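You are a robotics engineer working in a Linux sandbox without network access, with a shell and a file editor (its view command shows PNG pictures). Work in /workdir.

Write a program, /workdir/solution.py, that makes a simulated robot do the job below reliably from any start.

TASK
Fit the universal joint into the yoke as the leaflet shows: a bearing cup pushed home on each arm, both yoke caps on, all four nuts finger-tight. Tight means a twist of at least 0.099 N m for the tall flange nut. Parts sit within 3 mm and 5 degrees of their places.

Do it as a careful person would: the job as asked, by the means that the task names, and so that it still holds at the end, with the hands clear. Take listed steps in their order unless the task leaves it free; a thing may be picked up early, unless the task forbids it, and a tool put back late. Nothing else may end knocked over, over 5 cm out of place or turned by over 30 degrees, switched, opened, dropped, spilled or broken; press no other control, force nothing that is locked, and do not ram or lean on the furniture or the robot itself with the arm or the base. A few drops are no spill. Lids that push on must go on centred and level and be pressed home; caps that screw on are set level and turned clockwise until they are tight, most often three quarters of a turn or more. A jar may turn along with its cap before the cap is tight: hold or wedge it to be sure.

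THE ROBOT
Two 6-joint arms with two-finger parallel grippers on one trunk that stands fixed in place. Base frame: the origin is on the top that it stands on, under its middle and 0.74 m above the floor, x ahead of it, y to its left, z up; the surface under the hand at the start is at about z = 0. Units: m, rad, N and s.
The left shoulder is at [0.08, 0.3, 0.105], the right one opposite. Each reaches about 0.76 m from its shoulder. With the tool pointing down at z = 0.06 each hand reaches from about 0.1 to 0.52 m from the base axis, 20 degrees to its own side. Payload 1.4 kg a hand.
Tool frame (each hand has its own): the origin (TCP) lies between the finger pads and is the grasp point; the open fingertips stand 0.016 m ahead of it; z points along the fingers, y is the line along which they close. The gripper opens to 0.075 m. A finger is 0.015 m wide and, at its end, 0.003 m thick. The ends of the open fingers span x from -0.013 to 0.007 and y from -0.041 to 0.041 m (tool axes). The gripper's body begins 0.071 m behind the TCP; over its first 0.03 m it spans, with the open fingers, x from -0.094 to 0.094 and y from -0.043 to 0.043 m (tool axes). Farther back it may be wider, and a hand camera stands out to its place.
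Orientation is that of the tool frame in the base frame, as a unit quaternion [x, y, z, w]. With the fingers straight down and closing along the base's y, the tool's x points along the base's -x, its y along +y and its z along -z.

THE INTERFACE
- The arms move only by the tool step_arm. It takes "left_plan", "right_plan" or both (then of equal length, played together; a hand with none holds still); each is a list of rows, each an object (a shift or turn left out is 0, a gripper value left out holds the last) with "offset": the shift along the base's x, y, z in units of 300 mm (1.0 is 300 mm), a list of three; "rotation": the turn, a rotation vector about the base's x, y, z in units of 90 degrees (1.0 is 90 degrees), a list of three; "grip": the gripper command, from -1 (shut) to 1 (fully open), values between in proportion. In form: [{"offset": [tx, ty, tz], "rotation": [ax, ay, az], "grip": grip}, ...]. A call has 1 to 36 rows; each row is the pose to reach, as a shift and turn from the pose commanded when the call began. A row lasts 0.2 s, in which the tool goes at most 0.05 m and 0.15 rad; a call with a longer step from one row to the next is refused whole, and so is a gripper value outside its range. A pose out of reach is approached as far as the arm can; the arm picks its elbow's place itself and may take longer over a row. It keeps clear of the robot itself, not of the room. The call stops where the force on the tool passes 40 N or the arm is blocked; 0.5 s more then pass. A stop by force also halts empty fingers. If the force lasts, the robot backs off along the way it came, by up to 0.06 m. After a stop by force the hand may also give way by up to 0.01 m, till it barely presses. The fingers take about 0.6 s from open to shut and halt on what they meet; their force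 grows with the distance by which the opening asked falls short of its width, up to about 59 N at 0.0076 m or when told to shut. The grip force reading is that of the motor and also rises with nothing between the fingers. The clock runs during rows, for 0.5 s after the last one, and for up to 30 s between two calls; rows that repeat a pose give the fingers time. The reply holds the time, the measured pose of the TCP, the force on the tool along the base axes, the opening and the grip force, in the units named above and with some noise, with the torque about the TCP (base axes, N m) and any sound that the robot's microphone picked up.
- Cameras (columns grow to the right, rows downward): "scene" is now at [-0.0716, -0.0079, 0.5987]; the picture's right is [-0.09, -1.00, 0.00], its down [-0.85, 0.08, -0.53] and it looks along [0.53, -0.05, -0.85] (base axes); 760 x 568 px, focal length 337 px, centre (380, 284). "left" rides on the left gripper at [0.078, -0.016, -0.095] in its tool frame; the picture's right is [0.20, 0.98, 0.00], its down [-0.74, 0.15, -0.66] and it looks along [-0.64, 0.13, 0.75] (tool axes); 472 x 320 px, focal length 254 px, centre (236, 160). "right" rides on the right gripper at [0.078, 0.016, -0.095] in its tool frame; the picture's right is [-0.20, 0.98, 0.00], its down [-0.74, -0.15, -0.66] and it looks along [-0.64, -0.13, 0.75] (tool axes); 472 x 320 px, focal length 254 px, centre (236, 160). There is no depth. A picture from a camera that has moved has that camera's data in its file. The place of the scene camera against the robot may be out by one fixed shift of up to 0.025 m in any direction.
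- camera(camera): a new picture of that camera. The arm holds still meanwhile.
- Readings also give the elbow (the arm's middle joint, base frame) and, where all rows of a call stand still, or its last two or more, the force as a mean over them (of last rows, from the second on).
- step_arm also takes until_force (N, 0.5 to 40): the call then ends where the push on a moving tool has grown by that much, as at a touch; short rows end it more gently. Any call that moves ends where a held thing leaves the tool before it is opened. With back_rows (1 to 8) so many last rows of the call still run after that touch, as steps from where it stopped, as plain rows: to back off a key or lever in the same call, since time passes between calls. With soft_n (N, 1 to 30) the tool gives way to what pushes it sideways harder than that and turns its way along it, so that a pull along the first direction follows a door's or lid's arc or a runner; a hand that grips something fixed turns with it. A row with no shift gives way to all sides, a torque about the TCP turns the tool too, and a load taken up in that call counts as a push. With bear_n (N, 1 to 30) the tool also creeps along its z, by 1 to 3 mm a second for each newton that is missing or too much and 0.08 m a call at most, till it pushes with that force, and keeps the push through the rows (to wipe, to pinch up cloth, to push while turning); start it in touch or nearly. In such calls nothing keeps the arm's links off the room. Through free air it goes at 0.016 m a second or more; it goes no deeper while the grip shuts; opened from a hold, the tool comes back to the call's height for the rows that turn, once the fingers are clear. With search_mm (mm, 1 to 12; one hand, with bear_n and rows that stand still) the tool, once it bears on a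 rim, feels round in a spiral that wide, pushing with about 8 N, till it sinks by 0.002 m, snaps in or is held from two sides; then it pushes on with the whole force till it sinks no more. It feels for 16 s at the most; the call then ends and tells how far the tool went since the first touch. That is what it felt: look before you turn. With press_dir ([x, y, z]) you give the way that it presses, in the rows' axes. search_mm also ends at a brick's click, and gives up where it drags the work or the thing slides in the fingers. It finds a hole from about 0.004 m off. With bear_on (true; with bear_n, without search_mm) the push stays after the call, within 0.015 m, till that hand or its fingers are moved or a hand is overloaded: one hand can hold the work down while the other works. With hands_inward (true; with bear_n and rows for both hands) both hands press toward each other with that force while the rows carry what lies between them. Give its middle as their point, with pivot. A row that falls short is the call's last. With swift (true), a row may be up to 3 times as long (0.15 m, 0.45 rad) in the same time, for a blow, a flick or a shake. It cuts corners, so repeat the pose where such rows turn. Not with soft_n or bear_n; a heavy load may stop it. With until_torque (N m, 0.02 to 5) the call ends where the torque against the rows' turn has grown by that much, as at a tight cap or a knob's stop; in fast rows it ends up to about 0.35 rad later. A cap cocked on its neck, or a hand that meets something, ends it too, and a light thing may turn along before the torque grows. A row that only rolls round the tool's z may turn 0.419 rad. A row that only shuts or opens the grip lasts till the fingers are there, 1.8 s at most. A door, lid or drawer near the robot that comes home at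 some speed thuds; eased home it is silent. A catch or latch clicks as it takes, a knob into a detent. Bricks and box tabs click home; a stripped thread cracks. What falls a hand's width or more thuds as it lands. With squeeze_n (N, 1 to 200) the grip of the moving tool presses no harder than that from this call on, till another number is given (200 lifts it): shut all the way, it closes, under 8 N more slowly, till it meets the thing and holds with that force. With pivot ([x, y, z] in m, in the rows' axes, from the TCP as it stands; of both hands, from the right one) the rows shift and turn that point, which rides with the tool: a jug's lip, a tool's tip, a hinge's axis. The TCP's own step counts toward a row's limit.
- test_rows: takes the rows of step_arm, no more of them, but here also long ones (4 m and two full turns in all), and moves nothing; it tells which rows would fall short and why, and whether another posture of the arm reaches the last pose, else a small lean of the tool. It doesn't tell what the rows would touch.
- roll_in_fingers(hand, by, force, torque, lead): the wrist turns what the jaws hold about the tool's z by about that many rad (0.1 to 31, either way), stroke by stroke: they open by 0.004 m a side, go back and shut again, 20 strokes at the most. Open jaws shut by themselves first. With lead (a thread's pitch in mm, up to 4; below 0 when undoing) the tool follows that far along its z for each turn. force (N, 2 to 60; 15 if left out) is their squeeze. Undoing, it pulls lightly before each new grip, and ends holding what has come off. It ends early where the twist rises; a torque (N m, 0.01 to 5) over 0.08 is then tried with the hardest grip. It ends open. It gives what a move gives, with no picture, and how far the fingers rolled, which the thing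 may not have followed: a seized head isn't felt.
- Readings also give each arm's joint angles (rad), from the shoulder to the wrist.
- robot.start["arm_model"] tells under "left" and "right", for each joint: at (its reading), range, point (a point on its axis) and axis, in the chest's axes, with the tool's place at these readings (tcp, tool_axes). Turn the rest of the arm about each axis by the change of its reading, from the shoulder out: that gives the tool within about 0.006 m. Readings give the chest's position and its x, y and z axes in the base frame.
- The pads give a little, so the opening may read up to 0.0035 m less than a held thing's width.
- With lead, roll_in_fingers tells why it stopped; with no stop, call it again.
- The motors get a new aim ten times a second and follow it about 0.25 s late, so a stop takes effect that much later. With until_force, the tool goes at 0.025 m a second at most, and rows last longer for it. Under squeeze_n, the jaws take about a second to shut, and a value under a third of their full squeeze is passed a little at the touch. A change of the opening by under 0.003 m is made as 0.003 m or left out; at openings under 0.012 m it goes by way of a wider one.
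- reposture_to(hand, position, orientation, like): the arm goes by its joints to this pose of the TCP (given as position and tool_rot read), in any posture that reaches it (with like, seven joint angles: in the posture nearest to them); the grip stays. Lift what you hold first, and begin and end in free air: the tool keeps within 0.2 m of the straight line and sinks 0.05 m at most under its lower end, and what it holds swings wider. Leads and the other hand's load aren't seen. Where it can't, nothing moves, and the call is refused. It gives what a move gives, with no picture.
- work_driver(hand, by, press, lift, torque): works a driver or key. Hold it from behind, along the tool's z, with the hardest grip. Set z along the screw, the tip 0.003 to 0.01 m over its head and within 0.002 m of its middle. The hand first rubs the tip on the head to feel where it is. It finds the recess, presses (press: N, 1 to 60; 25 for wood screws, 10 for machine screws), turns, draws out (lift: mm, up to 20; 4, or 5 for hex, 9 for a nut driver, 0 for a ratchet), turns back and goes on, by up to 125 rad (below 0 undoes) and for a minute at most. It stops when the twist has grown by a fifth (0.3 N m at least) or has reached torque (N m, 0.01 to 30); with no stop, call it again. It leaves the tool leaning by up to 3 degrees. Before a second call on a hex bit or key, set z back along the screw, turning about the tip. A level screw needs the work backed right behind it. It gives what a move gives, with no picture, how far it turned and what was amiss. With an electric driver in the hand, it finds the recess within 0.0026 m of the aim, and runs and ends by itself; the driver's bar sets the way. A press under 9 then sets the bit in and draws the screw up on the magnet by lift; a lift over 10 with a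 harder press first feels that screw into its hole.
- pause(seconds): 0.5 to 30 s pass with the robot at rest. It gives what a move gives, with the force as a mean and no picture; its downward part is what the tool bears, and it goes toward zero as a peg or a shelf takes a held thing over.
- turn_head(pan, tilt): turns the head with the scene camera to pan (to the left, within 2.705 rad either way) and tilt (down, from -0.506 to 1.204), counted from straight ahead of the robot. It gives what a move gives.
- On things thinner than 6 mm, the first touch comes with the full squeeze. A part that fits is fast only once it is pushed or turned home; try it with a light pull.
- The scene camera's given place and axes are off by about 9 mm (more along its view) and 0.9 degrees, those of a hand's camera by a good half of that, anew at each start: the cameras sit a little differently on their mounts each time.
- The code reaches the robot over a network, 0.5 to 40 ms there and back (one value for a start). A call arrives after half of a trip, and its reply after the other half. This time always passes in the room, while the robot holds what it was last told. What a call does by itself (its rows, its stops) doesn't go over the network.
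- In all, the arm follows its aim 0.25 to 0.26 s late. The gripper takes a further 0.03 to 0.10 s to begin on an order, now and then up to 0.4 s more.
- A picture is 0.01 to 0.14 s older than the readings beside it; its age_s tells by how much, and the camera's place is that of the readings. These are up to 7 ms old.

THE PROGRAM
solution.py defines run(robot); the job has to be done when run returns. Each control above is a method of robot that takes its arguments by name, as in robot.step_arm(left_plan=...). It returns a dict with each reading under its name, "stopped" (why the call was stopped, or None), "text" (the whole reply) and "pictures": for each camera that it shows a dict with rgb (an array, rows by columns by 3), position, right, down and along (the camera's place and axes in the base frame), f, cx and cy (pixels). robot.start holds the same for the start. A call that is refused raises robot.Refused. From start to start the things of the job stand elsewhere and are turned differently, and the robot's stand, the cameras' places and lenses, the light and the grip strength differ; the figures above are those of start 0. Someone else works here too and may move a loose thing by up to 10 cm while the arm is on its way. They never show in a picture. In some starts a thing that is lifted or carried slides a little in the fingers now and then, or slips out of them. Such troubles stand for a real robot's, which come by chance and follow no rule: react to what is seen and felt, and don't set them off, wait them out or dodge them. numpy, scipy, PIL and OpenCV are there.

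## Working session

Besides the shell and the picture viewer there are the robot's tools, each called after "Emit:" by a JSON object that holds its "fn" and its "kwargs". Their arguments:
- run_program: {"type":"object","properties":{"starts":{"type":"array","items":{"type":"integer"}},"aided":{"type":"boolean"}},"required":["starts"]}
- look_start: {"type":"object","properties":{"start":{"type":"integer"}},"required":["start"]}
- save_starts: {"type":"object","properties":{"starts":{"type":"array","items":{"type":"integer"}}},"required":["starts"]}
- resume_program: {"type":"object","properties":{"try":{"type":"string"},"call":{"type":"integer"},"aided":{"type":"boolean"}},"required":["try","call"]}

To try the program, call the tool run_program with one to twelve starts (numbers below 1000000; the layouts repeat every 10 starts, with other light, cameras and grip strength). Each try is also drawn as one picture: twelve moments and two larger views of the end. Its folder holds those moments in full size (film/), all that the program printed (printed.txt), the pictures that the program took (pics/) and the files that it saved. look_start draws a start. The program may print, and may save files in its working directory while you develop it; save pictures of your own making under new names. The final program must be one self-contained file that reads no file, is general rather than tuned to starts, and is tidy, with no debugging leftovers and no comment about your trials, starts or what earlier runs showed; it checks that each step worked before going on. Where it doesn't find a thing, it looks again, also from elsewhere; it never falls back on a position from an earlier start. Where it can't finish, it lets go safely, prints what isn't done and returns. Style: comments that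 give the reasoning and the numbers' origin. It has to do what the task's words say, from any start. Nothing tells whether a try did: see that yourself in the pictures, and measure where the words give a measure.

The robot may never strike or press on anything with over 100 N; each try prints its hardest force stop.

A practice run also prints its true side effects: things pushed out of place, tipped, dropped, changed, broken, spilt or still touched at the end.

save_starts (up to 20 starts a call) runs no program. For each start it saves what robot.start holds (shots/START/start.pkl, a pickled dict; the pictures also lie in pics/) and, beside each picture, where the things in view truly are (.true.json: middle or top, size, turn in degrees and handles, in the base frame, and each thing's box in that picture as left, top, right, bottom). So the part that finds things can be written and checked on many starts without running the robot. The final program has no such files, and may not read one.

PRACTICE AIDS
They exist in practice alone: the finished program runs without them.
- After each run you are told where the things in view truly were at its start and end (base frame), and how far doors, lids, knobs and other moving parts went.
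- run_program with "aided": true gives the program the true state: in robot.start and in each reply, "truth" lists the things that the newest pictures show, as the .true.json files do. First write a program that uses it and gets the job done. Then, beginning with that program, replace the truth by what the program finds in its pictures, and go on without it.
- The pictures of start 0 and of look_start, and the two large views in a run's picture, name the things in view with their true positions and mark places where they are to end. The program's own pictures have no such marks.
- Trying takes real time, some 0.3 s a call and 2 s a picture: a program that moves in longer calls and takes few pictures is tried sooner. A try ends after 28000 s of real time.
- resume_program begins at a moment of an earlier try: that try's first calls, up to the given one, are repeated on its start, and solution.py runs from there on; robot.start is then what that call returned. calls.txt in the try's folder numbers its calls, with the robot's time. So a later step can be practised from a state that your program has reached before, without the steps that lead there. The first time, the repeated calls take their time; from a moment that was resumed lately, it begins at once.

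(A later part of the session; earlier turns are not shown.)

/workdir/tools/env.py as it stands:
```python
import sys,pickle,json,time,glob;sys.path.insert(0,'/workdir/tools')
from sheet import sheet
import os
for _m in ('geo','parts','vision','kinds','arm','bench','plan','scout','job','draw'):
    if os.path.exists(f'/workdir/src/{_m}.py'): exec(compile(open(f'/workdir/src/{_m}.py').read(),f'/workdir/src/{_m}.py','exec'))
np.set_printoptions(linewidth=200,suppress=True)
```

```bash
cd /workdir && cat src/job.py
```

```text
# ---------------------------------------------------------------- the job

SQUEEZE = 35                # N to carry a part with
NUT_HOME = 91.5 * MM        # the height of a nut's middle when it is down on the cap
TIGHT = 0.15                # N m at which a stroke stops: half as much again as the task asks


def plan_of_work(yoke):
    """The leaflet's steps: the spider, the cups in the saddles, the free cups, the caps, the nuts crosswise."""
    centre = yoke @ AXIS
    yield Goal("the spider", SPIDERS, centre, EZ, lead=15, catch=2, shorts=[0])
    for k, arm in zip((0, 2, 1, 3), ("first saddle", "second saddle", "first free arm", "second free arm")):
        seat = centre @ spin(k * 90 * DEG * EZ) @ lying_at(32.3 * MM * EX, math.pi)
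        yield Goal(f"the cup of the {arm}", CUPS, seat, -EX, lead=20, catch=12, shorts=[0, 3, 6, 9])
    for side, name in ((1, "first"), (-1, "second")):
        seat = centre @ lying_at(np.array([side * STUD_X, 0, CAP_HEIGHT / 2]) * MM, math.pi / 2)
        yield Goal(f"the {name} cap", CAPS, seat, EZ, lead=35, catch=27, shorts=[0, 3, 6])
    for a, b, name in ((1, 1, "first"), (-1, -1, "second"), (1, -1, "third"), (-1, 1, "fourth")):
        seat = yoke @ pose(np.array([a * STUD_X, b * STUD_Y, STUD_TOP + 2]) * MM)      # where its thread takes
        yield Goal(f"the {name} nut", NUTS, seat, EZ, lead=8, catch=2, shorts=[0])


class Fitter(Scout):
    """Brings the parts to their places."""

    def __init__(self, robot):
        super().__init__(robot)
        self.goals, self.planner, self.hint = [], None, None

    # ---- measuring

    def seat(self, goal):
        """A cup's place follows the spider, which has a millimetre of play; in a saddle it follows half way."""
        if goal.kind is not CUPS:
            return goal.seat
        spider = self.goals[0]
        on_arm = spider.thing.place @ inverse(spider.seat) @ goal.seat
        in_saddle = abs(goal.seat[:3, 0] @ self.bench.yoke[:3, 0]) > 0.5
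        place = goal.seat[:3, 3] + (on_arm - goal.seat)[:3, 3] * [1, 1, 0] * (0.5 if in_saddle else 1.0) + 0.3 * MM * EZ
        return pose(place, goal.seat[:3, :3] if in_saddle else lying_at(place, heading(on_arm[:3, 0]))[:3, :3])

    def way_out(self, goal):
        return self.seat(goal)[:3, :3] @ goal.way_out

    def standing_out(self, goal, place):
        return float((place - self.seat(goal))[:3, 3] @ self.way_out(goal))

    def measure(self, picture, goal, distances):
        """The best match of a part that is on its way in, about so far from its seat."""
        seat, along = self.seat(goal), np.abs(goal.way_out)
        firmness = belief(0.7 + 4 * along, 1.5 + 10 * along * (goal.kind is NUTS), seat[:3, :3])
        others = self.bench.assembly(goal.thing) + self.carried(picture)
        turns = (-20, 0, 20) if goal.kind is NUTS else (0,)
        starts = [seat @ pose(goal.way_out * distance) @ spin(angle * DEG * EZ) for distance in distances for angle in turns]
        starts = [start for _, start in picture.search(single(goal.kind.shape), starts, 2, others)[:3]] or starts[:1]
        return max((picture.fit(single(goal.kind.shape), start, start, firmness, others, reaches=(3, 2, 2)) for start in starts),
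                   key=lambda match: match.share)

    def follow_spider(self, picture):
        spider = self.goals[0]
        match = picture.fit(single(SPIDER), spider.thing.place, spider.seat, belief([1, 1, 0.3], [0.5, 0.5, 3]),
                            self.bench.assembly(spider.thing) + self.carried(picture))
        if match.share > 0.45 and match.count > 50:
            spider.thing.place = match.place

    def check(self, goal):
        """Look where the part truly is; gives how far it stands out. One that is not there is to be found anew."""
        self.visits, seat = [], self.seat(goal)
        for _ in range(3):
            picture = self.visit(seat[:3, 3] + 0.012 * EZ, goal.thing, self.way_out(goal))
            if picture is None:
                break
            if goal.kind is CUPS:
                self.follow_spider(picture)
            lowest = NUT_HOME - seat[2, 3] if goal.kind is NUTS else 0
            match = self.measure(picture, goal, np.arange(lowest, goal.lead, 1.5 * MM))
            if match.share > 0.5 and match.count > 25:
                goal.thing.place = match.place
                return self.standing_out(goal, match.place)
        self.bench.fitted.remove(goal.thing)
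        goal.thing, goal.done = None, False
        self.lose_track(seat[:3, 3])
        raise Trouble(f"{goal.name} is not in its place")

    def relocate(self, picture, thing, radius):
        """A loose part's pose, if it lies within so many metres of where it was."""
        pieces, others = single(thing.kind.shape), self.bench.assembly()
        turned = [nudged(thing.place, np.r_[0, 0, 0, 0, 0, angle * DEG]) for angle in (-8, 0, 8)]
        pixels = int(radius * picture.f / size((thing.place - picture.camera)[:3, 3]))
        for _, start in picture.search(pieces, turned, pixels, others)[:1]:
            match = picture.fit(pieces, start, start, belief([5, 5, 1], [0.5, 0.5, 10]), others)
            if match.share > 0.5:
                return match.place
        self.bench.loose.remove(thing)
        self.lose_track(thing.place[:3, 3])
        self.bench.chart(picture)
        raise Trouble(f"the {thing.kind.name} is no longer where it was")

    def lose_track(self, point):
        self.hint = point * [1, 1, 0]
        self.bench.forget(point, 0.14)      # someone may have moved it by 0.1 m

    def watch(self, hand):
        """A picture with a part in the hand: is it still there, and has it slid?"""
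        picture, held = self.look(hand), self.held
        if hand.width > 0.006:
            pieces, expected, others = single(held.kind.shape), picture.tool @ held.place, self.bench.assembly()
            firmness = belief([2, 0.5, 2], [2, 6, 2], picture.tool[:3, :3])
            match = picture.fit(pieces, expected, expected, firmness, others, reaches=(5, 4, 3, 2, 2))
            if match.share < 0.6:
                starts = [nudged(expected, np.r_[picture.tool[:3, 2] * z, picture.tool[:3, 1] * angle * DEG])
                          for z in (-0.004, 0, 0.004, 0.008) for angle in range(-60, 61, 10)]
                matches = [picture.fit(pieces, start, start, firmness, others)
                           for _, start in picture.search(pieces, starts, 10, others, level=False)[:4]]
                match = max([match] + [other for other in matches if other.share > match.share + 0.08],
                            key=lambda one: one.share)
            if match.share > 0.3:
                held.place = inverse(picture.tool) @ match.place
            return picture
        self.held = None
        self.lose_track(hand.place[:3, 3])
        raise Trouble(f"the {held.kind.name} has slipped out of the fingers")

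    # ---- taking and putting

    def withdraw(self, hand, distance=0.025):
        """Out along the fingers as far as the arm lets it, and a little up."""
        place = hand.chain.tool(hand.aimed())
        for share in (1, 0.5):
            away = pose(0.003 * EZ) @ place @ pose(-share * distance * EZ)
            if hand.margin(hand.chain.solve(away)) > 0:
                hand.glide(away, pressing=True, rest=1)
                return

    def pick(self, goal):
        thing = self.find(goal.kind, self.hint)
        choice = self.planner.pick(thing)
        hand, planned = choice.hand, thing.place
        if not np.isfinite(choice.cost):
            self.bench.loose.remove(thing)
            self.lose_track(thing.place[:3, 3])
            raise Trouble(f"there is no way to take the {thing.kind.name}")
        if not hand.calibrated:
            self.planner = None
            return self.calibrate(hand)
        self.go(hand, HOVER @ thing.place @ choice.grasp, min(choice.width + SPARE, OPENING))
        place = self.relocate(self.look(hand), thing, 0.02)
        thing.place = settled(place, thing.place)
        if size(gap(planned, place) * [1, 1, 1, 0.03, 0.03, 0.03]) > 0.008:
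            return self.bench.clear_round(thing)        # the grasp is to be chosen anew
        for height in (0.012, 0, 0, 0):
            if hand.glide(pose(height * EZ) @ place @ choice.grasp, pace=0.01):
                self.withdraw(hand)
                raise Trouble("the fingers met something")
            place = self.relocate(self.look(hand), thing, 0.005)
            thing.place = settled(place, thing.place)
            if height == 0 and size(gap(place @ choice.grasp, hand.place)[:3]) < 1.0 * MM:
                break
        self.grip(hand, thing, choice.width)
        self.held = Thing(thing.kind, inverse(hand.place) @ place)
        self.held.place[1, 3] = inverse(choice.grasp)[1, 3]     # the pads have centred it
        self.bench.loose.remove(thing)
        hand.glide(HOVER @ hand.place, pace=0.008)
        self.watch(hand)

    def grip(self, hand, thing, width):
        """The pads give by 0.3 to 1 mm. A wider reading means that they hold more, such as a cup's cradle."""
        hand.open_to(0, squeeze_n=SQUEEZE)
        if not -3.5 * MM < hand.width - width < (0 if thing.kind is CUPS else 2.2 * MM):
            hand.open_to(min(width + SPARE, OPENING))
            self.withdraw(hand)
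            raise Trouble(f"the fingers did not close on the {thing.kind.name} as they should")

    def let_go(self, hand, spare):
        thing = Thing(self.held.kind, hand.place @ self.held.place)
        hand.open_to(min(hand.width + spare + MM, OPENING))
        self.held = None
        self.withdraw(hand)
        return thing

    def put(self, goal):
        hand = self.busy
        choice = self.planner.put(hand, inverse(self.held.place), hand.width + MM)
        if not np.isfinite(choice.cost):
            raise Trouble(f"there is no way to put the {goal.kind.name} in")
        if choice.short is None:
            self.put_down(hand, choice.place)
        else:
            self.insert(goal, hand, choice)

    def has_slid(self, planned):
        return size(gap(planned, self.held.place) * [1, 1, 1, 0.025, 0.025, 0.025]) > 0.003

    def put_down(self, hand, place):
        planned, shape = self.held.place, self.held.kind.shape
        self.go(hand, HOVER @ place @ inverse(planned))
        self.watch(hand)
        if self.has_slid(planned):
            return
        lowest = carry(place, shape.corners)[:, 2].min()
        for height in (0.006, -1.5 * MM):       # a little into the bench, so that it is sure to be down
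            hand.glide(pose((height - lowest) * EZ) @ place @ inverse(self.held.place), pace=0.008)
        thing = self.let_go(hand, SPARE)
        thing.place = thing.kind.at_rest(thing.place)
        self.bench.enter(thing)
        self.hint = thing.place[:3, 3]

    def insert(self, goal, hand, choice):
        """Line the part up by sight just outside its place, and move it in. If it meets a rim, try a little aside."""
        def tool(distance, aside=np.zeros(3)):
            return pose(self.way_out(goal) * distance + aside) @ self.seat(goal) @ choice.place @ inverse(self.held.place)

        def sighted():
            picture = self.watch(hand)
            if goal.kind is CUPS:
                self.follow_spider(picture)
            return picture.tool

        planned, out = self.held.place, self.way_out(goal)
        self.go(hand, tool(goal.lead + 0.008))
        sighted()
        for aside in [np.zeros(3), *circle((0, 0, 0), out, 0.8 * MM, 4)]:
            for distance in (0.003, 0, 0, 0):
                if self.has_slid(planned):
                    return
                hand.glide(tool(goal.lead + distance, aside), pace=0.008)
                miss = gap(sighted(), tool(goal.lead, aside))
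                if distance == 0 and size(np.cross(miss[:3], out)) < 0.6 * MM and size(np.cross(miss[3:], out)) < 1.5 * DEG:
                    break
            hand.glide(tool(goal.catch - 2.5 * MM, aside), pace=0.004)
            if self.standing_out(goal, sighted() @ self.held.place) < goal.catch:
                break
            hand.glide(tool(goal.lead + 0.005), pace=0.008, pressing=True)
            sighted()
        else:
            raise Trouble(f"{goal.name} does not go in")
        if choice.short + 1.5 * MM < goal.catch:
            hand.glide(tool(choice.short - MM, aside), pace=0.004, pressing=True)
        goal.thing = self.let_go(hand, SLACK)
        goal.thing.place = goal.thing.place @ inverse(choice.place)
        self.bench.fitted.append(goal.thing)

    # ---- bringing home

    def push(self, goal, force):
        """Push the part in with the tips of the shut fingers."""
        out, seat = self.way_out(goal), self.seat(goal)
        face = seat @ pose(goal.way_out * (goal.kind.shape.corners @ goal.way_out).max(),
                           turn(np.cross(goal.way_out, EX) * math.pi / 2))
        back = pose(out * (max(self.standing_out(goal, goal.thing.place), 0) + 0.005))
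        ends = face @ PUSHES.poses
        best = cheapest(Choice(cost + 0.5 * (hand is not self.busy) + 2 * (not hand.calibrated), hand, place=end)
                        for hand in self.hands
                        for cost, end in zip(self.room.risk(hand, np.array([ends, back @ ends]), 0.0, goal.thing).max(0), ends))
        hand = best.hand
        if not np.isfinite(best.cost):
            raise Trouble(f"the fingers can't get behind {goal.name}")
        if not hand.calibrated:
            return self.calibrate(hand)
        self.go(hand, pose(out * 0.004) @ back @ best.place, 0.0)
        self.look(hand)
        hand.glide(back @ best.place)
        if not hand.glide(best.place, pace=0.003, rest=0, pressing=True):
            hand.press(best.place, -out * force)
        hand.glide(back @ best.place, pace=0.005, rest=0, pressing=True)
        goal.pushes += 1
        goal.thing.place = seat

    def stroke(self, hand, nut):
        """The cost, the start and the length (rad) of the longest clear clockwise stroke from a grip on two flats."""
        upright = pose((FINGER_SKIN[0, 2] - 3.2 * MM + 1.5 * MM) * EZ, hanging(0))
        angles = np.arange(-12, 36) * 15 * DEG
        tools = np.array([nut.place @ spin(-angle * EZ) @ upright for angle in angles])
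        risks = self.room.risk(hand, tools, 0.022, nut)
        best = Choice(np.inf)
        for first in range(0, 24, 4):
            for last in range(first + 3, first + 16):
                cost = 0.3 * risks[first:last + 1].max() + 6 / (last - first)
                if cost < best.cost:
                    best = Choice(cost, hand, place=tools[first], short=angles[last] - angles[first])
        return best

    def screw(self, goal):
        """Turn the nut down stroke by stroke. It is tight when it is down and twice refuses the torque."""
        nut, refusals = goal.thing, 0
        nut.place = lying_at([*goal.seat[:2, 3], nut.place[2, 3]], heading(nut.place[:3, 0]))
        hand = min(self.hands, key=lambda hand: self.stroke(hand, nut).cost + (not hand.calibrated))
        stroke = self.stroke(hand, nut)
        if not np.isfinite(stroke.cost):
            raise Trouble(f"no hand can turn {goal.name}")
        if not hand.calibrated:
            return self.calibrate(hand)
        self.go(hand, pose(0.018 * EZ) @ stroke.place, 0.022)
        heights = []
        for count in range(24):
            picture = self.look(hand)
            match = picture.fit(single(NUT), nut.place, nut.place, belief([0.7, 0.7, 1.5], [1, 1, 10]), self.bench.assembly(nut))
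            if match.share > 0.4:
                nut.place = lying_at([*goal.seat[:2, 3], match.place[2, 3]], heading(match.place[:3, 0]))
            heights.append(nut.place[2, 3])
            if refusals >= 2 or (len(heights) > 6 and heights[-6] - heights[-1] < 1.0 * MM):
                break
            stroke = self.stroke(hand, nut)
            near_home = heights[-1] < NUT_HOME + 2 * MM
            hand.glide(stroke.place, pace=0.008)
            if count == 0:
                self.look(hand)
                hand.glide(stroke.place)
            hand.open_to(0, squeeze_n=20)
            before = hand.joints
            down = pose(-(0.8 * MM + stroke.short / (2 * math.pi) * 1.25 * MM) * EZ)
            end = down @ stroke.place @ spin(stroke.short * EZ)
            path = [hand.chain.solve(nudged(stroke.place, share * np.r_[end[:3, 3] - stroke.place[:3, 3], -stroke.short * EZ]))
                    for share in (0.25, 0.5, 0.75, 1, 1)]
            ending = hand.run(path, pressing=True, until_torque=TIGHT, swift=not near_home)
            turned = abs(hand.joints[5] - before[5])
            nut.place = lying_at(nut.place[:3, 3] - turned / (2 * math.pi) * 1.25 * MM * EZ, heading(nut.place[:3, 0]) - turned)
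            refusals = refusals + 1 if ending and "torque" in ending and (refusals == 0 or turned < 25 * DEG) else 0
            hand.open_to(0.022)
            hand.run([hand.chain.solve(self.stroke(hand, nut).place)] * 2, pressing=True, swift=True)
        self.withdraw(hand, 0.02)
        if refusals < 2 or heights[-1] > NUT_HOME + 1.3 * MM:
            raise Trouble(f"{goal.name} does not go down")

    def finish(self, goal):
        out = self.check(goal)
        if goal.kind is NUTS:
            self.screw(goal)
            goal.done = True
        elif out < 1.5 * MM and (goal.pushes or goal.kind is not CUPS):
            goal.done = True
        elif goal.pushes < 4:
            self.push(goal, 8 + 5 * goal.pushes)
        else:
            raise Trouble(f"{goal.name} does not go home")

    # ---- the whole

    def achieve(self, goal):
        """Each step goes by what is in the hand and in the yoke, so after a trouble the work goes on from there."""
        self.planner, self.hint, self.room.failures = None, self.bench.yoke[:3, 3], []
        troubles = 0
        for _ in range(60):
            try:
                if goal.done:
                    return
                if goal.thing:
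                    self.finish(goal)
                    continue
                self.planner = self.planner or Planner(self.room, goal, self.seat(goal))
                (self.put if self.held else self.pick)(goal)
            except Trouble as trouble:
                print(f"Working on {goal.name}: {trouble}.")
                troubles += 1
                if troubles > 12:
                    raise
                self.planner = None
                if self.errand:
                    self.room.failures.append(self.errand)
        raise Trouble(f"{goal.name} takes too many steps")

    def work(self):
        if self.bench is None:
            self.survey()
            self.goals = list(plan_of_work(self.bench.yoke))
        for goal in self.goals:
            self.achieve(goal)

    def leave(self):
        if self.held:
            self.let_go(self.busy, SPARE)
        self.park()


def run(robot):
    fitter = Fitter(robot)
    for part in (fitter.work, fitter.leave):
        try:
            part()
        except Trouble as trouble:
            print(f"Stopped: {trouble}.")
    missing = [goal.name for goal in fitter.goals if not goal.done] if fitter.goals else ["all of it"]
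    print("Not done: " + ", ".join(missing) + "." if missing else "The joint is fitted and the nuts are tight.")
```

```bash
cd /workdir && cat src/dbg.py src/draw.py tools/x.sh tools/lib.py; ls tools runs
```

```text
# ---- development only: logs, overlays, checkpoints
import time as _time, traceback as _tb, builtins as _bi
class _P(_pk.Pickler):
    def persistent_id(s,o):
        if o is s.robot: return ('robot',)
        if isinstance(o,type) and globals().get(o.__name__) is o and o.__module__==__name__: return ('g',o.__name__)
        if isinstance(o,(Shape,Kind)):
            for k in ('YOKE','SPIDER','CUP','CAP','NUT','CRADLE','LEAFLET','SPIDERS','CUPS','CAPS','NUTS'):
                if globals()[k] is o: return ('g',k)
            for k,v in FINGERS.items():
                if v is o: return ('f',k)
class _U(_pk.Unpickler):
    def persistent_load(s,i): return s.robot if i[0]=='robot' else globals()[i[1]] if i[0]=='g' else FINGERS[i[1]]
CALLS=[0];_F=[None];_T0=_time.time();_cur=[None]
_out=open('log.txt','w')
def log(*a): _bi.print(f'[{CALLS[0]}]',*a,file=_out,flush=True)
def print(*a): log('PRINT',*a); _bi.print(*a)
def keep(f):
    import gzip
    f.link.rgb=f.link.shot=None; pl,f.planner=f.planner,None; pics=f.link.now.pop('pictures',None); cells=f.bench.cells; f.bench.cells=None; lay=f.bench.layers; f.bench.layers=None
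    with gzip.open(f'ck_{CALLS[0]:04d}.pkl','wb') as o:
        p=_P(o);p.robot=f.link.robot;p.dump((CALLS[0],f))
    f.planner=pl; f.bench.cells=cells; f.bench.layers=lay
    if pics: f.link.now['pictures']=pics
def restore(path,robot):
    import gzip
    with gzip.open(path,'rb') as o:
        u=_U(o);u.robot=robot;CALLS[0],f=u.load()
    f.bench.cells=Bench(f.bench.yoke).cells; f.bench.refresh(); _F[0]=f
    return f
def _name(sh): return next((k for k in ('YOKE','SPIDER','CUP','CAP','NUT') if globals()[k] is sh),'fingers')
def _flush():
    c=_cur[0]
    if c is None: return
    n,pic,rgb,fits,tag=c; _cur[0]=None
    items=[(sh,pic.camera@T) for sh,(T,m) in fits.items()]
    im=draw(pic,items,2,rgb=rgb); cv2.putText(im,f'{n} {tag} '+' '.join(f'{_name(sh)[:3]}{m.share:.2f}' for sh,(T,m) in fits.items()),(3,20),0,0.8,(255,255,0),2)
    cv2.imwrite(f'd{n:04d}.jpg',im[:,:,::-1],[1,88])
_do=Link.do;_tag=['']
def _logged(self,control,**k):
    r=_do(self,control,**k);CALLS[0]+=1
    if control=='camera': self.shot=dict(r['pictures'][k['camera']]); self.rgb=self.shot['rgb']
    else:
        extra=[l for l in r['text'].split('\n') if l and not l.startswith(('left_','right_','chest','head','t:','left joints allow','right joints allow'))]
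        if extra or r['stopped']: log('   ',control,r['stopped'],extra)
    return r
Link.do=_logged
_look=Hand.look
def _look2(self,*a,**k):
    _flush(); pic=_look(self,*a,**k); _cur[0]=(CALLS[0],pic,self.link.rgb,{},self.side[0]+' '+_tag[0])
    with open(f'p{CALLS[0]:04d}.pkl','wb') as o: _pk.dump(dict(side=self.side,camera=pic.camera,tool=pic.tool,mount=self.mount,width=self.width,tint=pic.bench_tint,truth=self.link.now.get('truth'),motors=pic.motors,shot={**self.link.shot,'rgb':cv2.imencode('.png',self.link.rgb)[1]}),o)
    return pic
Hand.look=_look2
_fit=Picture.fit
def _fit2(self,pieces,start,expected,*a,**k):
    m=_fit(self,pieces,start,expected,*a,**k); c=_cur[0]
    if c and c[1] is self and len(pieces)==1:
        sh=pieces[0][0]
        if sh not in c[3] or m.share>c[3][sh][1].share: c[3][sh]=(inverse(self.camera)@m.place,m)
        if _tag[0]!='take_in' or sh is YOKE:
            e=AXIS if sh is YOKE else np.eye(4)
            if not(sh is YOKE and _tag[0]=='calibrate'): log(f'      fit {_name(sh)} {m.share:.2f} n{m.count}',g6(expected@e,m.place@e))
    return m
Picture.fit=_fit2
_LAY={0:(0.225,-0.12),1:(0.225,-0.12),2:(0.274,-0.095),3:(0.227,-0.193),4:(0.275,-0.045),5:(0.275,-0.045),7:(0.275,-0.045),8:(0.275,-0.045),6:(0.225,-0.195),9:(0.275,-0.145)}
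def _shift(f):
    y=f.bench.yoke[:2,3]; return np.r_[y-min(map(np.array,_LAY.values()),key=lambda p:size(p-y)),0]
def true_near(f,name,p):
    ts=[t for t in f.link.now.get('truth') or [] if t['name'].endswith(name)]
    if not ts: return ''
    t=min(ts,key=lambda t:size(t['centre']+_shift(f)-p))
    return f"truth {fmt((t['centre']+_shift(f)-p)*1e3,0)} y{t['yaw']} t{t['tilt']}"
def yo(T): return p6(inverse(_F[0].bench.yoke)@T)
def _d(x):
    if isinstance(x,Hand): return x.side
    if isinstance(x,Goal): return x.name
    if isinstance(x,Kind): return x.name
    if isinstance(x,Thing): return f'{x.kind.name}{p6(x.place)} '+true_near(_F[0],x.kind.name,x.place[:3,3])
    if isinstance(x,Choice): return f'Choice({x.cost:.1f} {x.hand and x.hand.side} w={x.width} short={x.short} '+(f'grasp{p6(x.grasp)}' if x.grasp is not None else '')+(f' place{p6(x.place)}' if x.place is not None else '')+')'
    if isinstance(x,np.ndarray): return p6(x) if x.shape==(4,4) else fmt(x*1e3) if x.size<=12 else 'array'
    if isinstance(x,float): return f'{x:.4f}'
    return '' if isinstance(x,(Picture,list)) or x is None else str(x)
def trace(cls,name,tag=False,after=None,before=None,args=True):
    old=getattr(cls,name)
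    def new(self,*a,**k):
        t=_time.process_time(); was=_tag[0]
        if before: before(self,*a)
        if tag: _tag[0]=name; log(f'> {name}',*map(_d,a),f't={_F[0].link.now["t"]} real={_time.time()-_T0:.0f}')
        try: r=old(self,*a,**k)
        finally: _tag[0]=was
        if not tag: log(f'   {name}',*(map(_d,a) if args else ()),'->',_d(r),f'({_time.process_time()-t:.1f}s)',after(self,r,*a) if after else '')
        elif after: log(f'< {name}',after(self,r,*a))
        return r
    setattr(cls,name,new)
def _state(h,*a): return f'at{p6(h.place)} w={h.width*1e3:.1f} g={h.reading("gripper_force")} F={h.reading("ft_force")} M={h.reading("torque")}'
def _map(f,*a): cv2.imwrite(f'm{CALLS[0]:04d}.png',mapimg(f.bench)[0:660,50:950,::-1]); return ''
for _n in ('pick','put','finish'): trace(Fitter,_n,True,before=lambda f,*a:keep(f))
for _n in ('insert','put_down','push','screw','check','visit','rescan','park'): trace(Fitter,_n,True)
trace(Fitter,'survey',True,after=lambda f,r:_map(f)+p6(f.bench.yoke)+' leaflet '+' '.join(p6(T) for _,T in f.bench.leaflet))
trace(Fitter,'take_in',True,after=_map)
trace(Fitter,'calibrate',True,after=lambda f,r,h:_map(f)+f'errors {fmt(h.errors/DEG)} base {fmt((h.chain.base-h.told_base)*1e3)} true {fmt(_shift(f)*1e3)} mount {g6(h.told_mount,h.mount)} {h.mount_share:.2f}')
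trace(Hand,'calibrate',args=False)
trace(Bench,'identify');trace(Planner,'pick');trace(Planner,'put');trace(Fitter,'find');trace(Fitter,'stroke')
trace(Fitter,'relocate',args=False,after=lambda f,r,pic,t,*a:true_near(f,t.kind.name,r[:3,3]))
trace(Fitter,'watch',args=False,after=lambda f,r,h:f'held{p6(f.held.place)} in yoke{yo(r.tool@f.held.place)} '+true_near(f,f.held.kind.name,(r.tool@f.held.place)[:3,3]))
trace(Fitter,'measure',args=False,after=lambda f,r,pic,g,*a:f'{r.share:.2f} n{r.count} in yoke{yo(r.place)} '+true_near(f,g.kind.name,r.place[:3,3]))
trace(Hand,'glide',args=False,after=lambda h,r,*a:f'miss{g6(a[-1],h.place)} '+_state(h))
trace(Hand,'open_to',after=_state);trace(Hand,'press',args=False,after=lambda h,r,*a:f'miss{g6(a[0],h.place)} '+_state(h))
trace(Room,'travel',args=False,after=lambda s,r,h,q,*a:f'{h.side} miss{g6(h.chain.tool(q),h.place)} q={fmt(h.joints/DEG,0)}')
_run0=Hand.run
def _run2(h,*a,**k):
    q=h.joints; r=_run0(h,*a,**k)
    if 'until_torque' in k: log(f'   turn {r} by {(h.joints[5]-q[5])/DEG:.0f}',_state(h))
    return r
Hand.run=_run2
_init=Fitter.__init__
def _init2(f,robot):
    if RESUME: f.__dict__.update(restore(RESUME,robot).__dict__); f.link.now.update(robot.start)
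    else: _init(f,robot)
    _F[0]=f
Fitter.__init__=_init2
_achieve=Fitter.achieve
def _achieve2(f,g):
    if f.goals.index(g)>=UNTIL: raise Trouble('enough')
    _achieve(f,g)
Fitter.achieve=_achieve2
_run=run
def run(robot):
    try: _run(robot)
    except Exception: print(_tb.format_exc())
    _flush(); log('end t',_F[0].link.now['t'],f'real {_time.time()-_T0:.0f} cpu {_time.process_time():.0f}')


import pickle as _pk
def draw(pic,items,s=3,crop=None,rgb=None):
    im=cv2.resize(np.clip(pic.smooth,0,255).astype(np.uint8) if rgb is None else rgb,None,fx=s,fy=s,interpolation=cv2.INTER_CUBIC)
    cols=[(255,0,255),(0,255,255),(255,255,0),(255,80,0),(0,255,0)]
    for k,(shape,T) in enumerate(items):
        w,q,pixels,normals=pic.trace(shape,T,items[:k]+items[k+1:])
        for p,n in zip(pixels,normals):
            t=n[::-1]*[1,-1]*0.7
            a,b=((p+0.5-t)*s-0.5)*16,((p+0.5+t)*s-0.5)*16
            cv2.line(im,tuple(int(v) for v in a),tuple(int(v) for v in b),cols[k%5],1,cv2.LINE_AA,4)
    if crop: im=im[int(crop[1]*s):int(crop[3]*s),int(crop[0]*s):int(crop[2]*s)]
    return im
SC=np.array([1e3]*3+[180/np.pi]*3)
def fmt(v,n=1): return '['+' '.join(f'{x:.{n}f}' for x in np.ravel(v))+']'
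def g6(A,B): return fmt(gap(A,B)*SC)
def p6(T): return g6(np.eye(4),T)

def mapimg(b,s=2):
    pal=np.array([(0,0,0),(40,140,60),(200,160,90),(40,60,200),(255,0,255),(255,255,0)],np.uint8)
    im=pal[b.labels];im[b.walls]=im[b.walls]//2+110
    im=cv2.resize(im,None,fx=s,fy=s,interpolation=cv2.INTER_NEAREST)
    for sh,T in b.assembly()+b.leaflet+[(t.kind.shape,t.place) for t in b.loose]:
        for c,_ in sh.pieces[:1 if sh is YOKE else 99]:
            p=((carry(T,c)[:,:2]-MAP_CORNER)/CELL+0.5)*s
            cv2.polylines(im,[cv2.convexHull(p[:,::-1].round().astype(np.int32))],True,(255,255,255),1)
    return im[::-1,::-1].copy()
#!/bin/bash
# x.sh [until] [checkpoint] -> development build ; x.sh final -> clean build
cd /workdir; M="src/geo.py src/parts.py src/vision.py src/kinds.py src/arm.py src/bench.py src/plan.py src/scout.py src/job.py"
if [ "$1" = final ]; then tools/mk.sh $M; exit; fi
echo -e "\nUNTIL=${1:-99};RESUME='${2:+/workdir/$2}'" > v/cfg.py
tools/mk.sh $M src/draw.py v/cfg.py src/dbg.py $3
exec(open('/workdir/tools/env.py').read())
from PIL import Image
def rundir(n):
    r=str(n).split('_'); return glob.glob(f'/workdir/runs/{int(r[0]):03d}_start'+(r[1] if r[1:] else '*'))[0]
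def shot(d,n,side=None):
    f=glob.glob(f'{d}/pics/{n:03d}_{side or "*"}.png')[0]; j=json.load(open(f[:-4]+'.json')); j['rgb']=np.array(Image.open(f).convert('RGB')); return j
def handpic(d,n):
    m=pickle.load(open(f'{d}/p{n:04d}.pkl','rb')); m['shot']['rgb']=cv2.imdecode(m['shot']['rgb'],1); p=Picture(m['shot'],m['tint']); p.rgb=m['shot']['rgb']; p.motors=m['motors']; p.camera=m['camera']; p.tool=m['tool']
    p.in_front=[(FINGERS[s],inverse(m['mount'])@pose(s*m['width']/2*EY)) for s in (1,-1)]; p.meta=m; return p
import gzip
class _R: Refused=KeyError
class _U(pickle.Unpickler):
    def persistent_load(s,i): return _R() if i[0]=='robot' else globals()[i[1]] if i[0]=='g' else FINGERS[i[1]]
def ck(d,n):
    _,f=_U(gzip.open(f'{d}/ck_{n:04d}.pkl')).load(); f.bench.cells=Bench(f.bench.yoke).cells; f.bench.refresh(); return f
runs:
002_start1
003_start7
004_start7
005_start17
006_start17
008_start27
009_start9
010_start9
011_start9
012_start9
013_start9
014_start9
015_start9
016_start9
017_start9
018_start9
019_start9
020_start9
021_start9
022_start9
023_start9
024_start9
025_start9
026_start9
027_start9
028_start9
029_start9
030_start9
031_start4
031_start9

tools:
ba.py
c1.py
crop.py
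ds.py
env.py
f1.py
f2.py
lib.py
mk.sh
p1.py
raw.py
sheet.py
t1.py
t10.py
t11.py
t12.py
t13.py
t14.py
t15.py
t16.py
t2.py
t3.py
t4.py
t5.py
t6.py
t7.py
t8.py
t9.py
tri.py
x.sh
y1.py
y2.py
```

```bash
cd /workdir && sed -n 1,14p src/plan.py; cat tools/t16.py tools/ds.py tools/raw.py tools/env.py tools/mk.sh tools/t14.py; ls runs/031_start9 | head -50; ls runs/031_start9 | wc -l
```

```text
# ---------------------------------------------------------------- room to move

class Room:
    """The arms among the things. One works at a time; the other waits where it stood at the start."""

    def __init__(self, hands, bench):
        self.hands, self.bench = hands, bench
        self.failures = []      # (hand, tool pose) where something went wrong

    def columns(self):
        """The robot's own standing parts, as (foot, radius, top): the arms' feet, and the mast that leans back."""
        middle = self.hands[0].chain.base - self.hands[0].told_base
exec(open('/workdir/tools/lib.py').read())
import re
data=[]
for r in ('31_4','31_9'):
    d=rundir(r)
    for l in open(d+'/log.txt'):
        m=re.match(r'\[(\d+)\] +watch .*held\[(.*?)\] in yoke',l)
        if m and int(m[1])>60:
            v=np.array(m[2].split(),float)/SC; p=handpic(d,int(m[1])); data.append((r,int(m[1]),p,p.tool@nudged(np.eye(4),v)))
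print(len(data))
# thin out alike ones
keep=[];last=None
for e in data:
    T=inverse(e[2].tool)@e[3]
    if last is None or size(gap(last,T)*[1,1,1,.03,.03,.03])>0.002 or e[1]-lastn>14: keep.append(e); last=T; lastn=e[1]
print([(e[0],e[1]) for e in keep])
def cup(r0,c,seal,rs,H=8.5):
    s=Shape(); R=13.5
    s.rod(-H*EX,(c-H)*EX,r0,R,sides=20); s.rod((c-H)*EX,(H-seal)*EX,R,sides=20); s.rod((H-seal)*EX,H*EX,rs,sides=20)
    s.flanks((c-H)*EX,(H-seal)*EX,R,7); s.ring(-H*EX,EX,r0,36); s.ring((c-H)*EX,EX,R,36); s.ring((H-seal)*EX,EX,R,36); s.ring(H*EX,EX,rs,36)
    return s
def score(s):
    tot=[]
    for r,n,p,T in keep:
        best=0
        for dd in (-2,0,2):
            T0=pose(unit((T-p.camera)[:3,3])*dd*MM)@T
            m=p.fit(single(s),T0,T0,belief([3,3,3],[2,4,2],p.tool[:3,:3]),reaches=(2,2,2))
            w,_,px,nr=p.trace(s,m.place); o,cl=p.nearest_edges(px,nr,2)
            best=max(best,np.sum(cl*np.exp(-(o/0.45)**2))/len(w))
        tot.append(best)
    return np.mean(tot)
x=[12.7,0.8,2.6,13.0,8.5]
for it in range(2):
  for k,vals in enumerate([(12.3,12.5,12.7,12.9,13.1),(0.4,0.6,0.8,1.0,1.2),(1.5,2,2.5,3,3.5),(12,12.5,13,13.5),(7.9,8.2,8.5,8.8)]):
    sc=[score(cup(*(x[:k]+[v]+x[k+1:]))) for v in vals]; x[k]=vals[int(np.argmax(sc))]; print(k,vals,fmt(sc,3),flush=True)
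print(x)
import sys,glob,cv2
sys.path.insert(0,'/workdir/tools');from sheet import sheet
# ds.py run[_start] 'lo-hi,n,...' cols scale [crop]
r=sys.argv[1].split('_'); d=glob.glob(f'/workdir/runs/{int(r[0]):03d}_start'+(r[1] if r[1:] else '*'))[0]
fs=[]
for part in sys.argv[2].split(','):
    lo,hi=(part.split('-')*2)[:2] if '-' not in part else part.split('-')
    fs+=[f for f in sorted(glob.glob(d+'/d[0-9]*.jpg')) if int(lo)<=int(f.split('/')[-1][1:5])<=int(hi)]
ims=[cv2.imread(f)[:,:,::-1] for f in fs]
lab=None
if len(sys.argv)>5:
    c=eval(sys.argv[5]);ims=[i[c[1]:c[3],c[0]:c[2]] for i in ims];lab=[f.split('/')[-1][1:-4] for f in fs]
sheet(ims,'/workdir/v/a.png',int(sys.argv[3]),float(sys.argv[4]),lab);print(len(ims))
exec(open('/workdir/tools/lib.py').read())
# raw.py 'run:n,n;run:n' cols scale crop
ims=[];lab=[];c=eval(sys.argv[4])
for part in sys.argv[1].split(';'):
    r,ns=part.split(':'); d=rundir(r)
    for n in eval('['+ns+']'):
        p=handpic(d,n); ims.append(cv2.resize(p.rgb[c[1]:c[3],c[0]:c[2]],None,fx=float(sys.argv[3]),fy=float(sys.argv[3]),interpolation=cv2.INTER_CUBIC)); lab.append(f'{r}:{n}')
sheet(ims,'/workdir/v/a.png',int(sys.argv[2]),1,lab)
import sys,pickle,json,time,glob;sys.path.insert(0,'/workdir/tools')
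from sheet import sheet
import os
for _m in ('geo','parts','vision','kinds','arm','bench','plan','scout','job','draw'):
    if os.path.exists(f'/workdir/src/{_m}.py'): exec(compile(open(f'/workdir/src/{_m}.py').read(),f'/workdir/src/{_m}.py','exec'))
np.set_printoptions(linewidth=200,suppress=True)
#!/bin/bash
# mk.sh a.py b.py ... -> solution.py
cat "$@" > /workdir/solution.py; python3 -m py_compile /workdir/solution.py
# offline planner test with true places
exec(open('/workdir/tools/env.py').read())
class R: Refused=KeyError
def true_thing(x,sh):
    k={k.name:k for k in KINDS}.get(x['name'].split()[-1])
    if k is None or 'leaflet' in x['name']: return None
    c=np.array(x['centre'])+np.r_[sh,0]
    T=lying_at(c,x['yaw']*DEG)
    if k is CUPS: T=T@spin(math.pi/2*EZ)
    if k is NUTS and x['tilt']>45: T=T@spin(-math.pi/2*EX)
    return Thing(k,T)
def setup(n):
  st=pickle.load(open(f'shots/{n}/start.pkl','rb')); r=R(); r.start=st; f=Fitter(r)
  f.head_picture=lambda pan: Picture(st['pictures']['scene'])
  f.survey(); b=f.bench; f.goals=list(plan_of_work(b.yoke))
  tr=json.load(open(glob.glob(f'shots/{n}/pics/*scene*.true.json')[0]))['things']
  sh=b.yoke[:2,3]-pickle.load(open('v/lay.pkl','rb'))[n%10][:2,3]
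  b.labels[(b.labels==UNSEEN)&b.top]=GREEN
  for x in tr:
    t=true_thing(x,sh)
    if t: b.enter(t)
  b.labels[b.labels>=DARK]=GREEN;b.refresh()
  for h in f.hands: h.calibrated=True; h.chain.base=h.told_base+np.r_[sh,0]
  return f
def desc(T): 
    z=T[:3,2]; return f'{fmt(T[:3,3]*1e3,0)} lean {math.acos(-0.999999*z[2])/DEG:.0f}'
if __name__=='__main__':
 for n in eval(sys.argv[1]):
  f=setup(n); b=f.bench; print('== start',n)
  for g in f.goals:
    known=[t for t in b.loose if t.kind is g.kind]
    if not known: print(g.name,'none'); g.thing=Thing(g.kind,g.seat); b.fitted.append(g.thing); continue
    thing=min(known,key=lambda t:size(t.place[:3,3]-b.yoke[:3,3]))
    t=time.time(); P=Planner(f.room,g,f.seat(g)); txt=f'{g.name[4:]:28s} {fmt(thing.place[:3,3]*1e3,0)} direct '+fmt([P.direct[h].min() for h in f.hands])
    for k in range(5):
        c=P.pick(thing)
        if not np.isfinite(c.cost): txt+=' NO PICK'; b.loose.remove(thing); break
        txt+=f' | {c.hand.side[0]} {c.cost:.1f} w{c.width*1e3:.0f} lean{math.acos(-0.999999*(thing.place@c.grasp)[2,2])/DEG:.0f}'
        b.loose.remove(thing)
        d=P.put(c.hand,c.grasp,c.width)
        if not np.isfinite(d.cost): txt+=' NO PUT'; break
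        if d.short is not None: txt+=f' seat {d.cost:.1f} short {d.short*1e3:.0f} lean{math.acos(-0.999999*(g.seat@d.place@c.grasp)[2,2])/DEG:.0f}'; break
        thing=Thing(g.kind,g.kind.at_rest(d.place)); txt+=f' stop {d.cost:.1f} {fmt(thing.place[:3,3]*1e3,0)}'; b.loose.append(thing)
    g.thing=Thing(g.kind,g.seat); b.fitted.append(g.thing)
    if g.kind is NUTS: txt+=' strokes '+' '.join(f'{s.cost:.1f}/{(s.short or 0)/DEG:.0f}' for s in (f.stroke(h,g.thing) for h in f.hands))
    print(txt,f'{time.time()-t:.1f}s',flush=True)
calls.txt
ck_0004.pkl
ck_0033.pkl
ck_0046.pkl
ck_0048.pkl
ck_0063.pkl
ck_0065.pkl
ck_0078.pkl
ck_0087.pkl
ck_0100.pkl
ck_0104.pkl
ck_0119.pkl
ck_0127.pkl
ck_0135.pkl
ck_0143.pkl
ck_0145.pkl
ck_0160.pkl
ck_0166.pkl
ck_0180.pkl
ck_0182.pkl
ck_0193.pkl
ck_0199.pkl
ck_0208.pkl
ck_0257.pkl
ck_0315.pkl
ck_0373.pkl
ck_0427.pkl
ck_0433.pkl
ck_0446.pkl
ck_0450.pkl
ck_0464.pkl
ck_0471.pkl
ck_0487.pkl
ck_0502.pkl
ck_0512.pkl
ck_0519.pkl
ck_0533.pkl
ck_0548.pkl
ck_0556.pkl
ck_0558.pkl
ck_0576.pkl
ck_0582.pkl
ck_0585.pkl
ck_0598.pkl
ck_0611.pkl
ck_0619.pkl
ck_0627.pkl
ck_0635.pkl
ck_0643.pkl
ck_0645.pkl
642
```

View /workdir/start0/pics/000_scene.png

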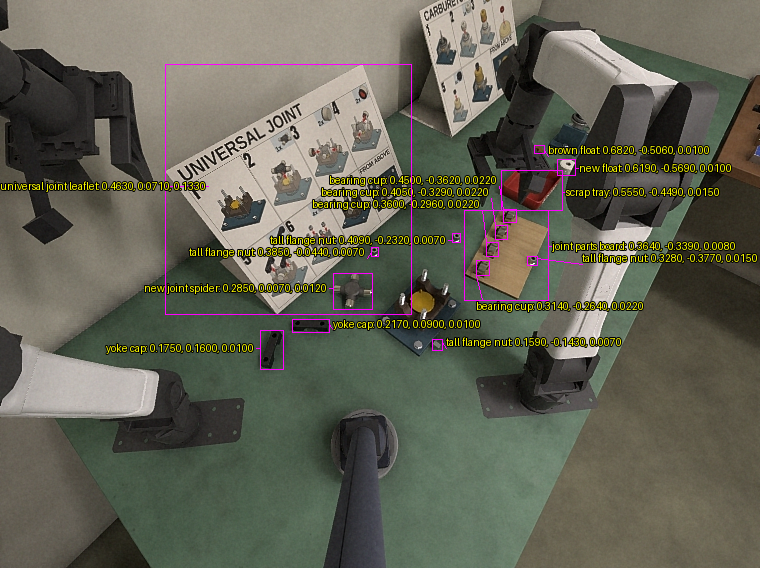

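```bash
cd /workdir && tail -1 runs/031_start9/log.txt runs/031_start4/log.txt 2>/dev/null; tail -n1 runs/031_start9/log.txt; tail -n1 runs/031_start4/log.txt; grep -c camera runs/031_start9/calls.txt; sed -n 1,8p runs/031_start9/calls.txt | cut -c1-200; grep -v "^\[[0-9]*\]       fit" runs/031_start9/log.txt | sed 's/ F=.*//' | awk -F'[][]' '$2>=44 && $2<=50' | cut -c1-220; grep -h "would meet" runs/031*/log.txt | cut -c1-420 | head -5; ls old | head -50
```

```text
[670] end t 945.8 real 955 cpu 228
[549] end t 910.7 real 901 cpu 221
284
1 2.3 s turn_head
2 2.3 s camera
3 4.4 s turn_head
4 4.5 s camera
5 10.3 s step_arm
6 10.3 s camera
7 19.9 s step_arm
8 20.8 s step_arm
[44]    glide ->  (0.0s) miss[-0.3 -0.4 1.7 -0.1 0.1 0.2] at[248.9 -163.2 87.1 -54.7 130.7 19.5] w=33.3 g=30.8
[45]    open_to 0.0403 ->  (0.0s) at[256.1 -157.7 92.7 -53.9 128.1 19.9] w=40.3 g=0.0
[46]    glide ->  (0.0s) miss[7.8 6.0 6.3 1.3 -2.2 -0.1] at[245.5 -168.2 113.9 -53.6 128.1 19.6] w=40.3 g=0.0
[46] > finish the spider t=78.5 real=70
[46] > check the spider t=78.5 real=70
[46] > visit [255.1 -156.8 78.0] spider[254.7 -157.1 66.6 -0.2 0.0 -89.7] truth [1 0 -1] y0.0 t0 [0.0 0.0 1000.0] t=78.5 real=70
[47]    travel ->  (0.1s) right miss[-0.4 -0.1 1.7 0.4 0.3 0.1] q=[37 -31 131 45 -5 -36]
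[48]    measure -> <<run_path>.Match object at 0x7f353700a120> (0.3s) 0.77 n236 in yoke[0.3 0.5 66.4 -0.2 0.0 0.1] truth [1 0 -0] y0.0 t0
[48] > pick the cup of the first saddle t=80.8 real=74
[48] > visit [304.3 -340.7 8.0] t=80.8 real=74
[49]    travel ->  (0.3s) right miss[0.1 -0.4 0.1 -0.2 -0.1 -0.0] q=[4 5 113 62 0 -76]
[50] > take_in  [304.3 -340.7 8.0] t=86.0 real=78
[50]    identify  [300.9 -350.2 8.0] -> cup[288.2 -360.0 21.3 0.0 0.0 1.9] truth [1 3 1] y-86.0 t90 (1.3s) 
[50] < take_in 
[50]    find cup [255.1 -156.8 0.0] -> cup[288.2 -360.0 21.3 0.0 0.0 1.9] truth [1 3 1] y-86.0 t90 (2.1s) 
[50]    pick cup[288.2 -360.0 21.3 0.0 0.0 1.9] truth [1 3 1] y-86.0 t90 -> Choice(1.8 right w=0.027 short=None grasp[-14.0 0.0 9.2 0.0 140.0 0.0]) (0.1s) 
[68]     step_arm None ["right hand out of reach, approached as far as the arm can: row 15 (row 15: the arm would meet the robot's body; short by 0.003 m and 0.157 rad)"]
[69]     step_arm None ["right hand out of reach, approached as far as the arm can: row 1 (row 1: the arm would meet the robot's body; short by 0.003 m and 0.07 rad)"]
[70]     step_arm None ["right hand out of reach, approached as far as the arm can: row 1 (row 1: the arm would meet the robot's body; short by 0.002 m and 0.087 rad)"]
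[71]     step_arm None ["right hand out of reach, approached as far as the arm can: row 1 (row 1: the arm would meet the robot's body; short by 0.01 m and 0.105 rad)"]
[184]     step_arm None ["left hand out of reach, approached as far as the arm can: row 1 (row 1: the arm would meet the robot's body; short by 0.008 m and 0.035 rad)"]
arm.py
dbg.py
e1.py
e2.py
e3.py
fit0.py
geo.py
parts.py
vision.py
xa.py
xb.py
xlib.py
```

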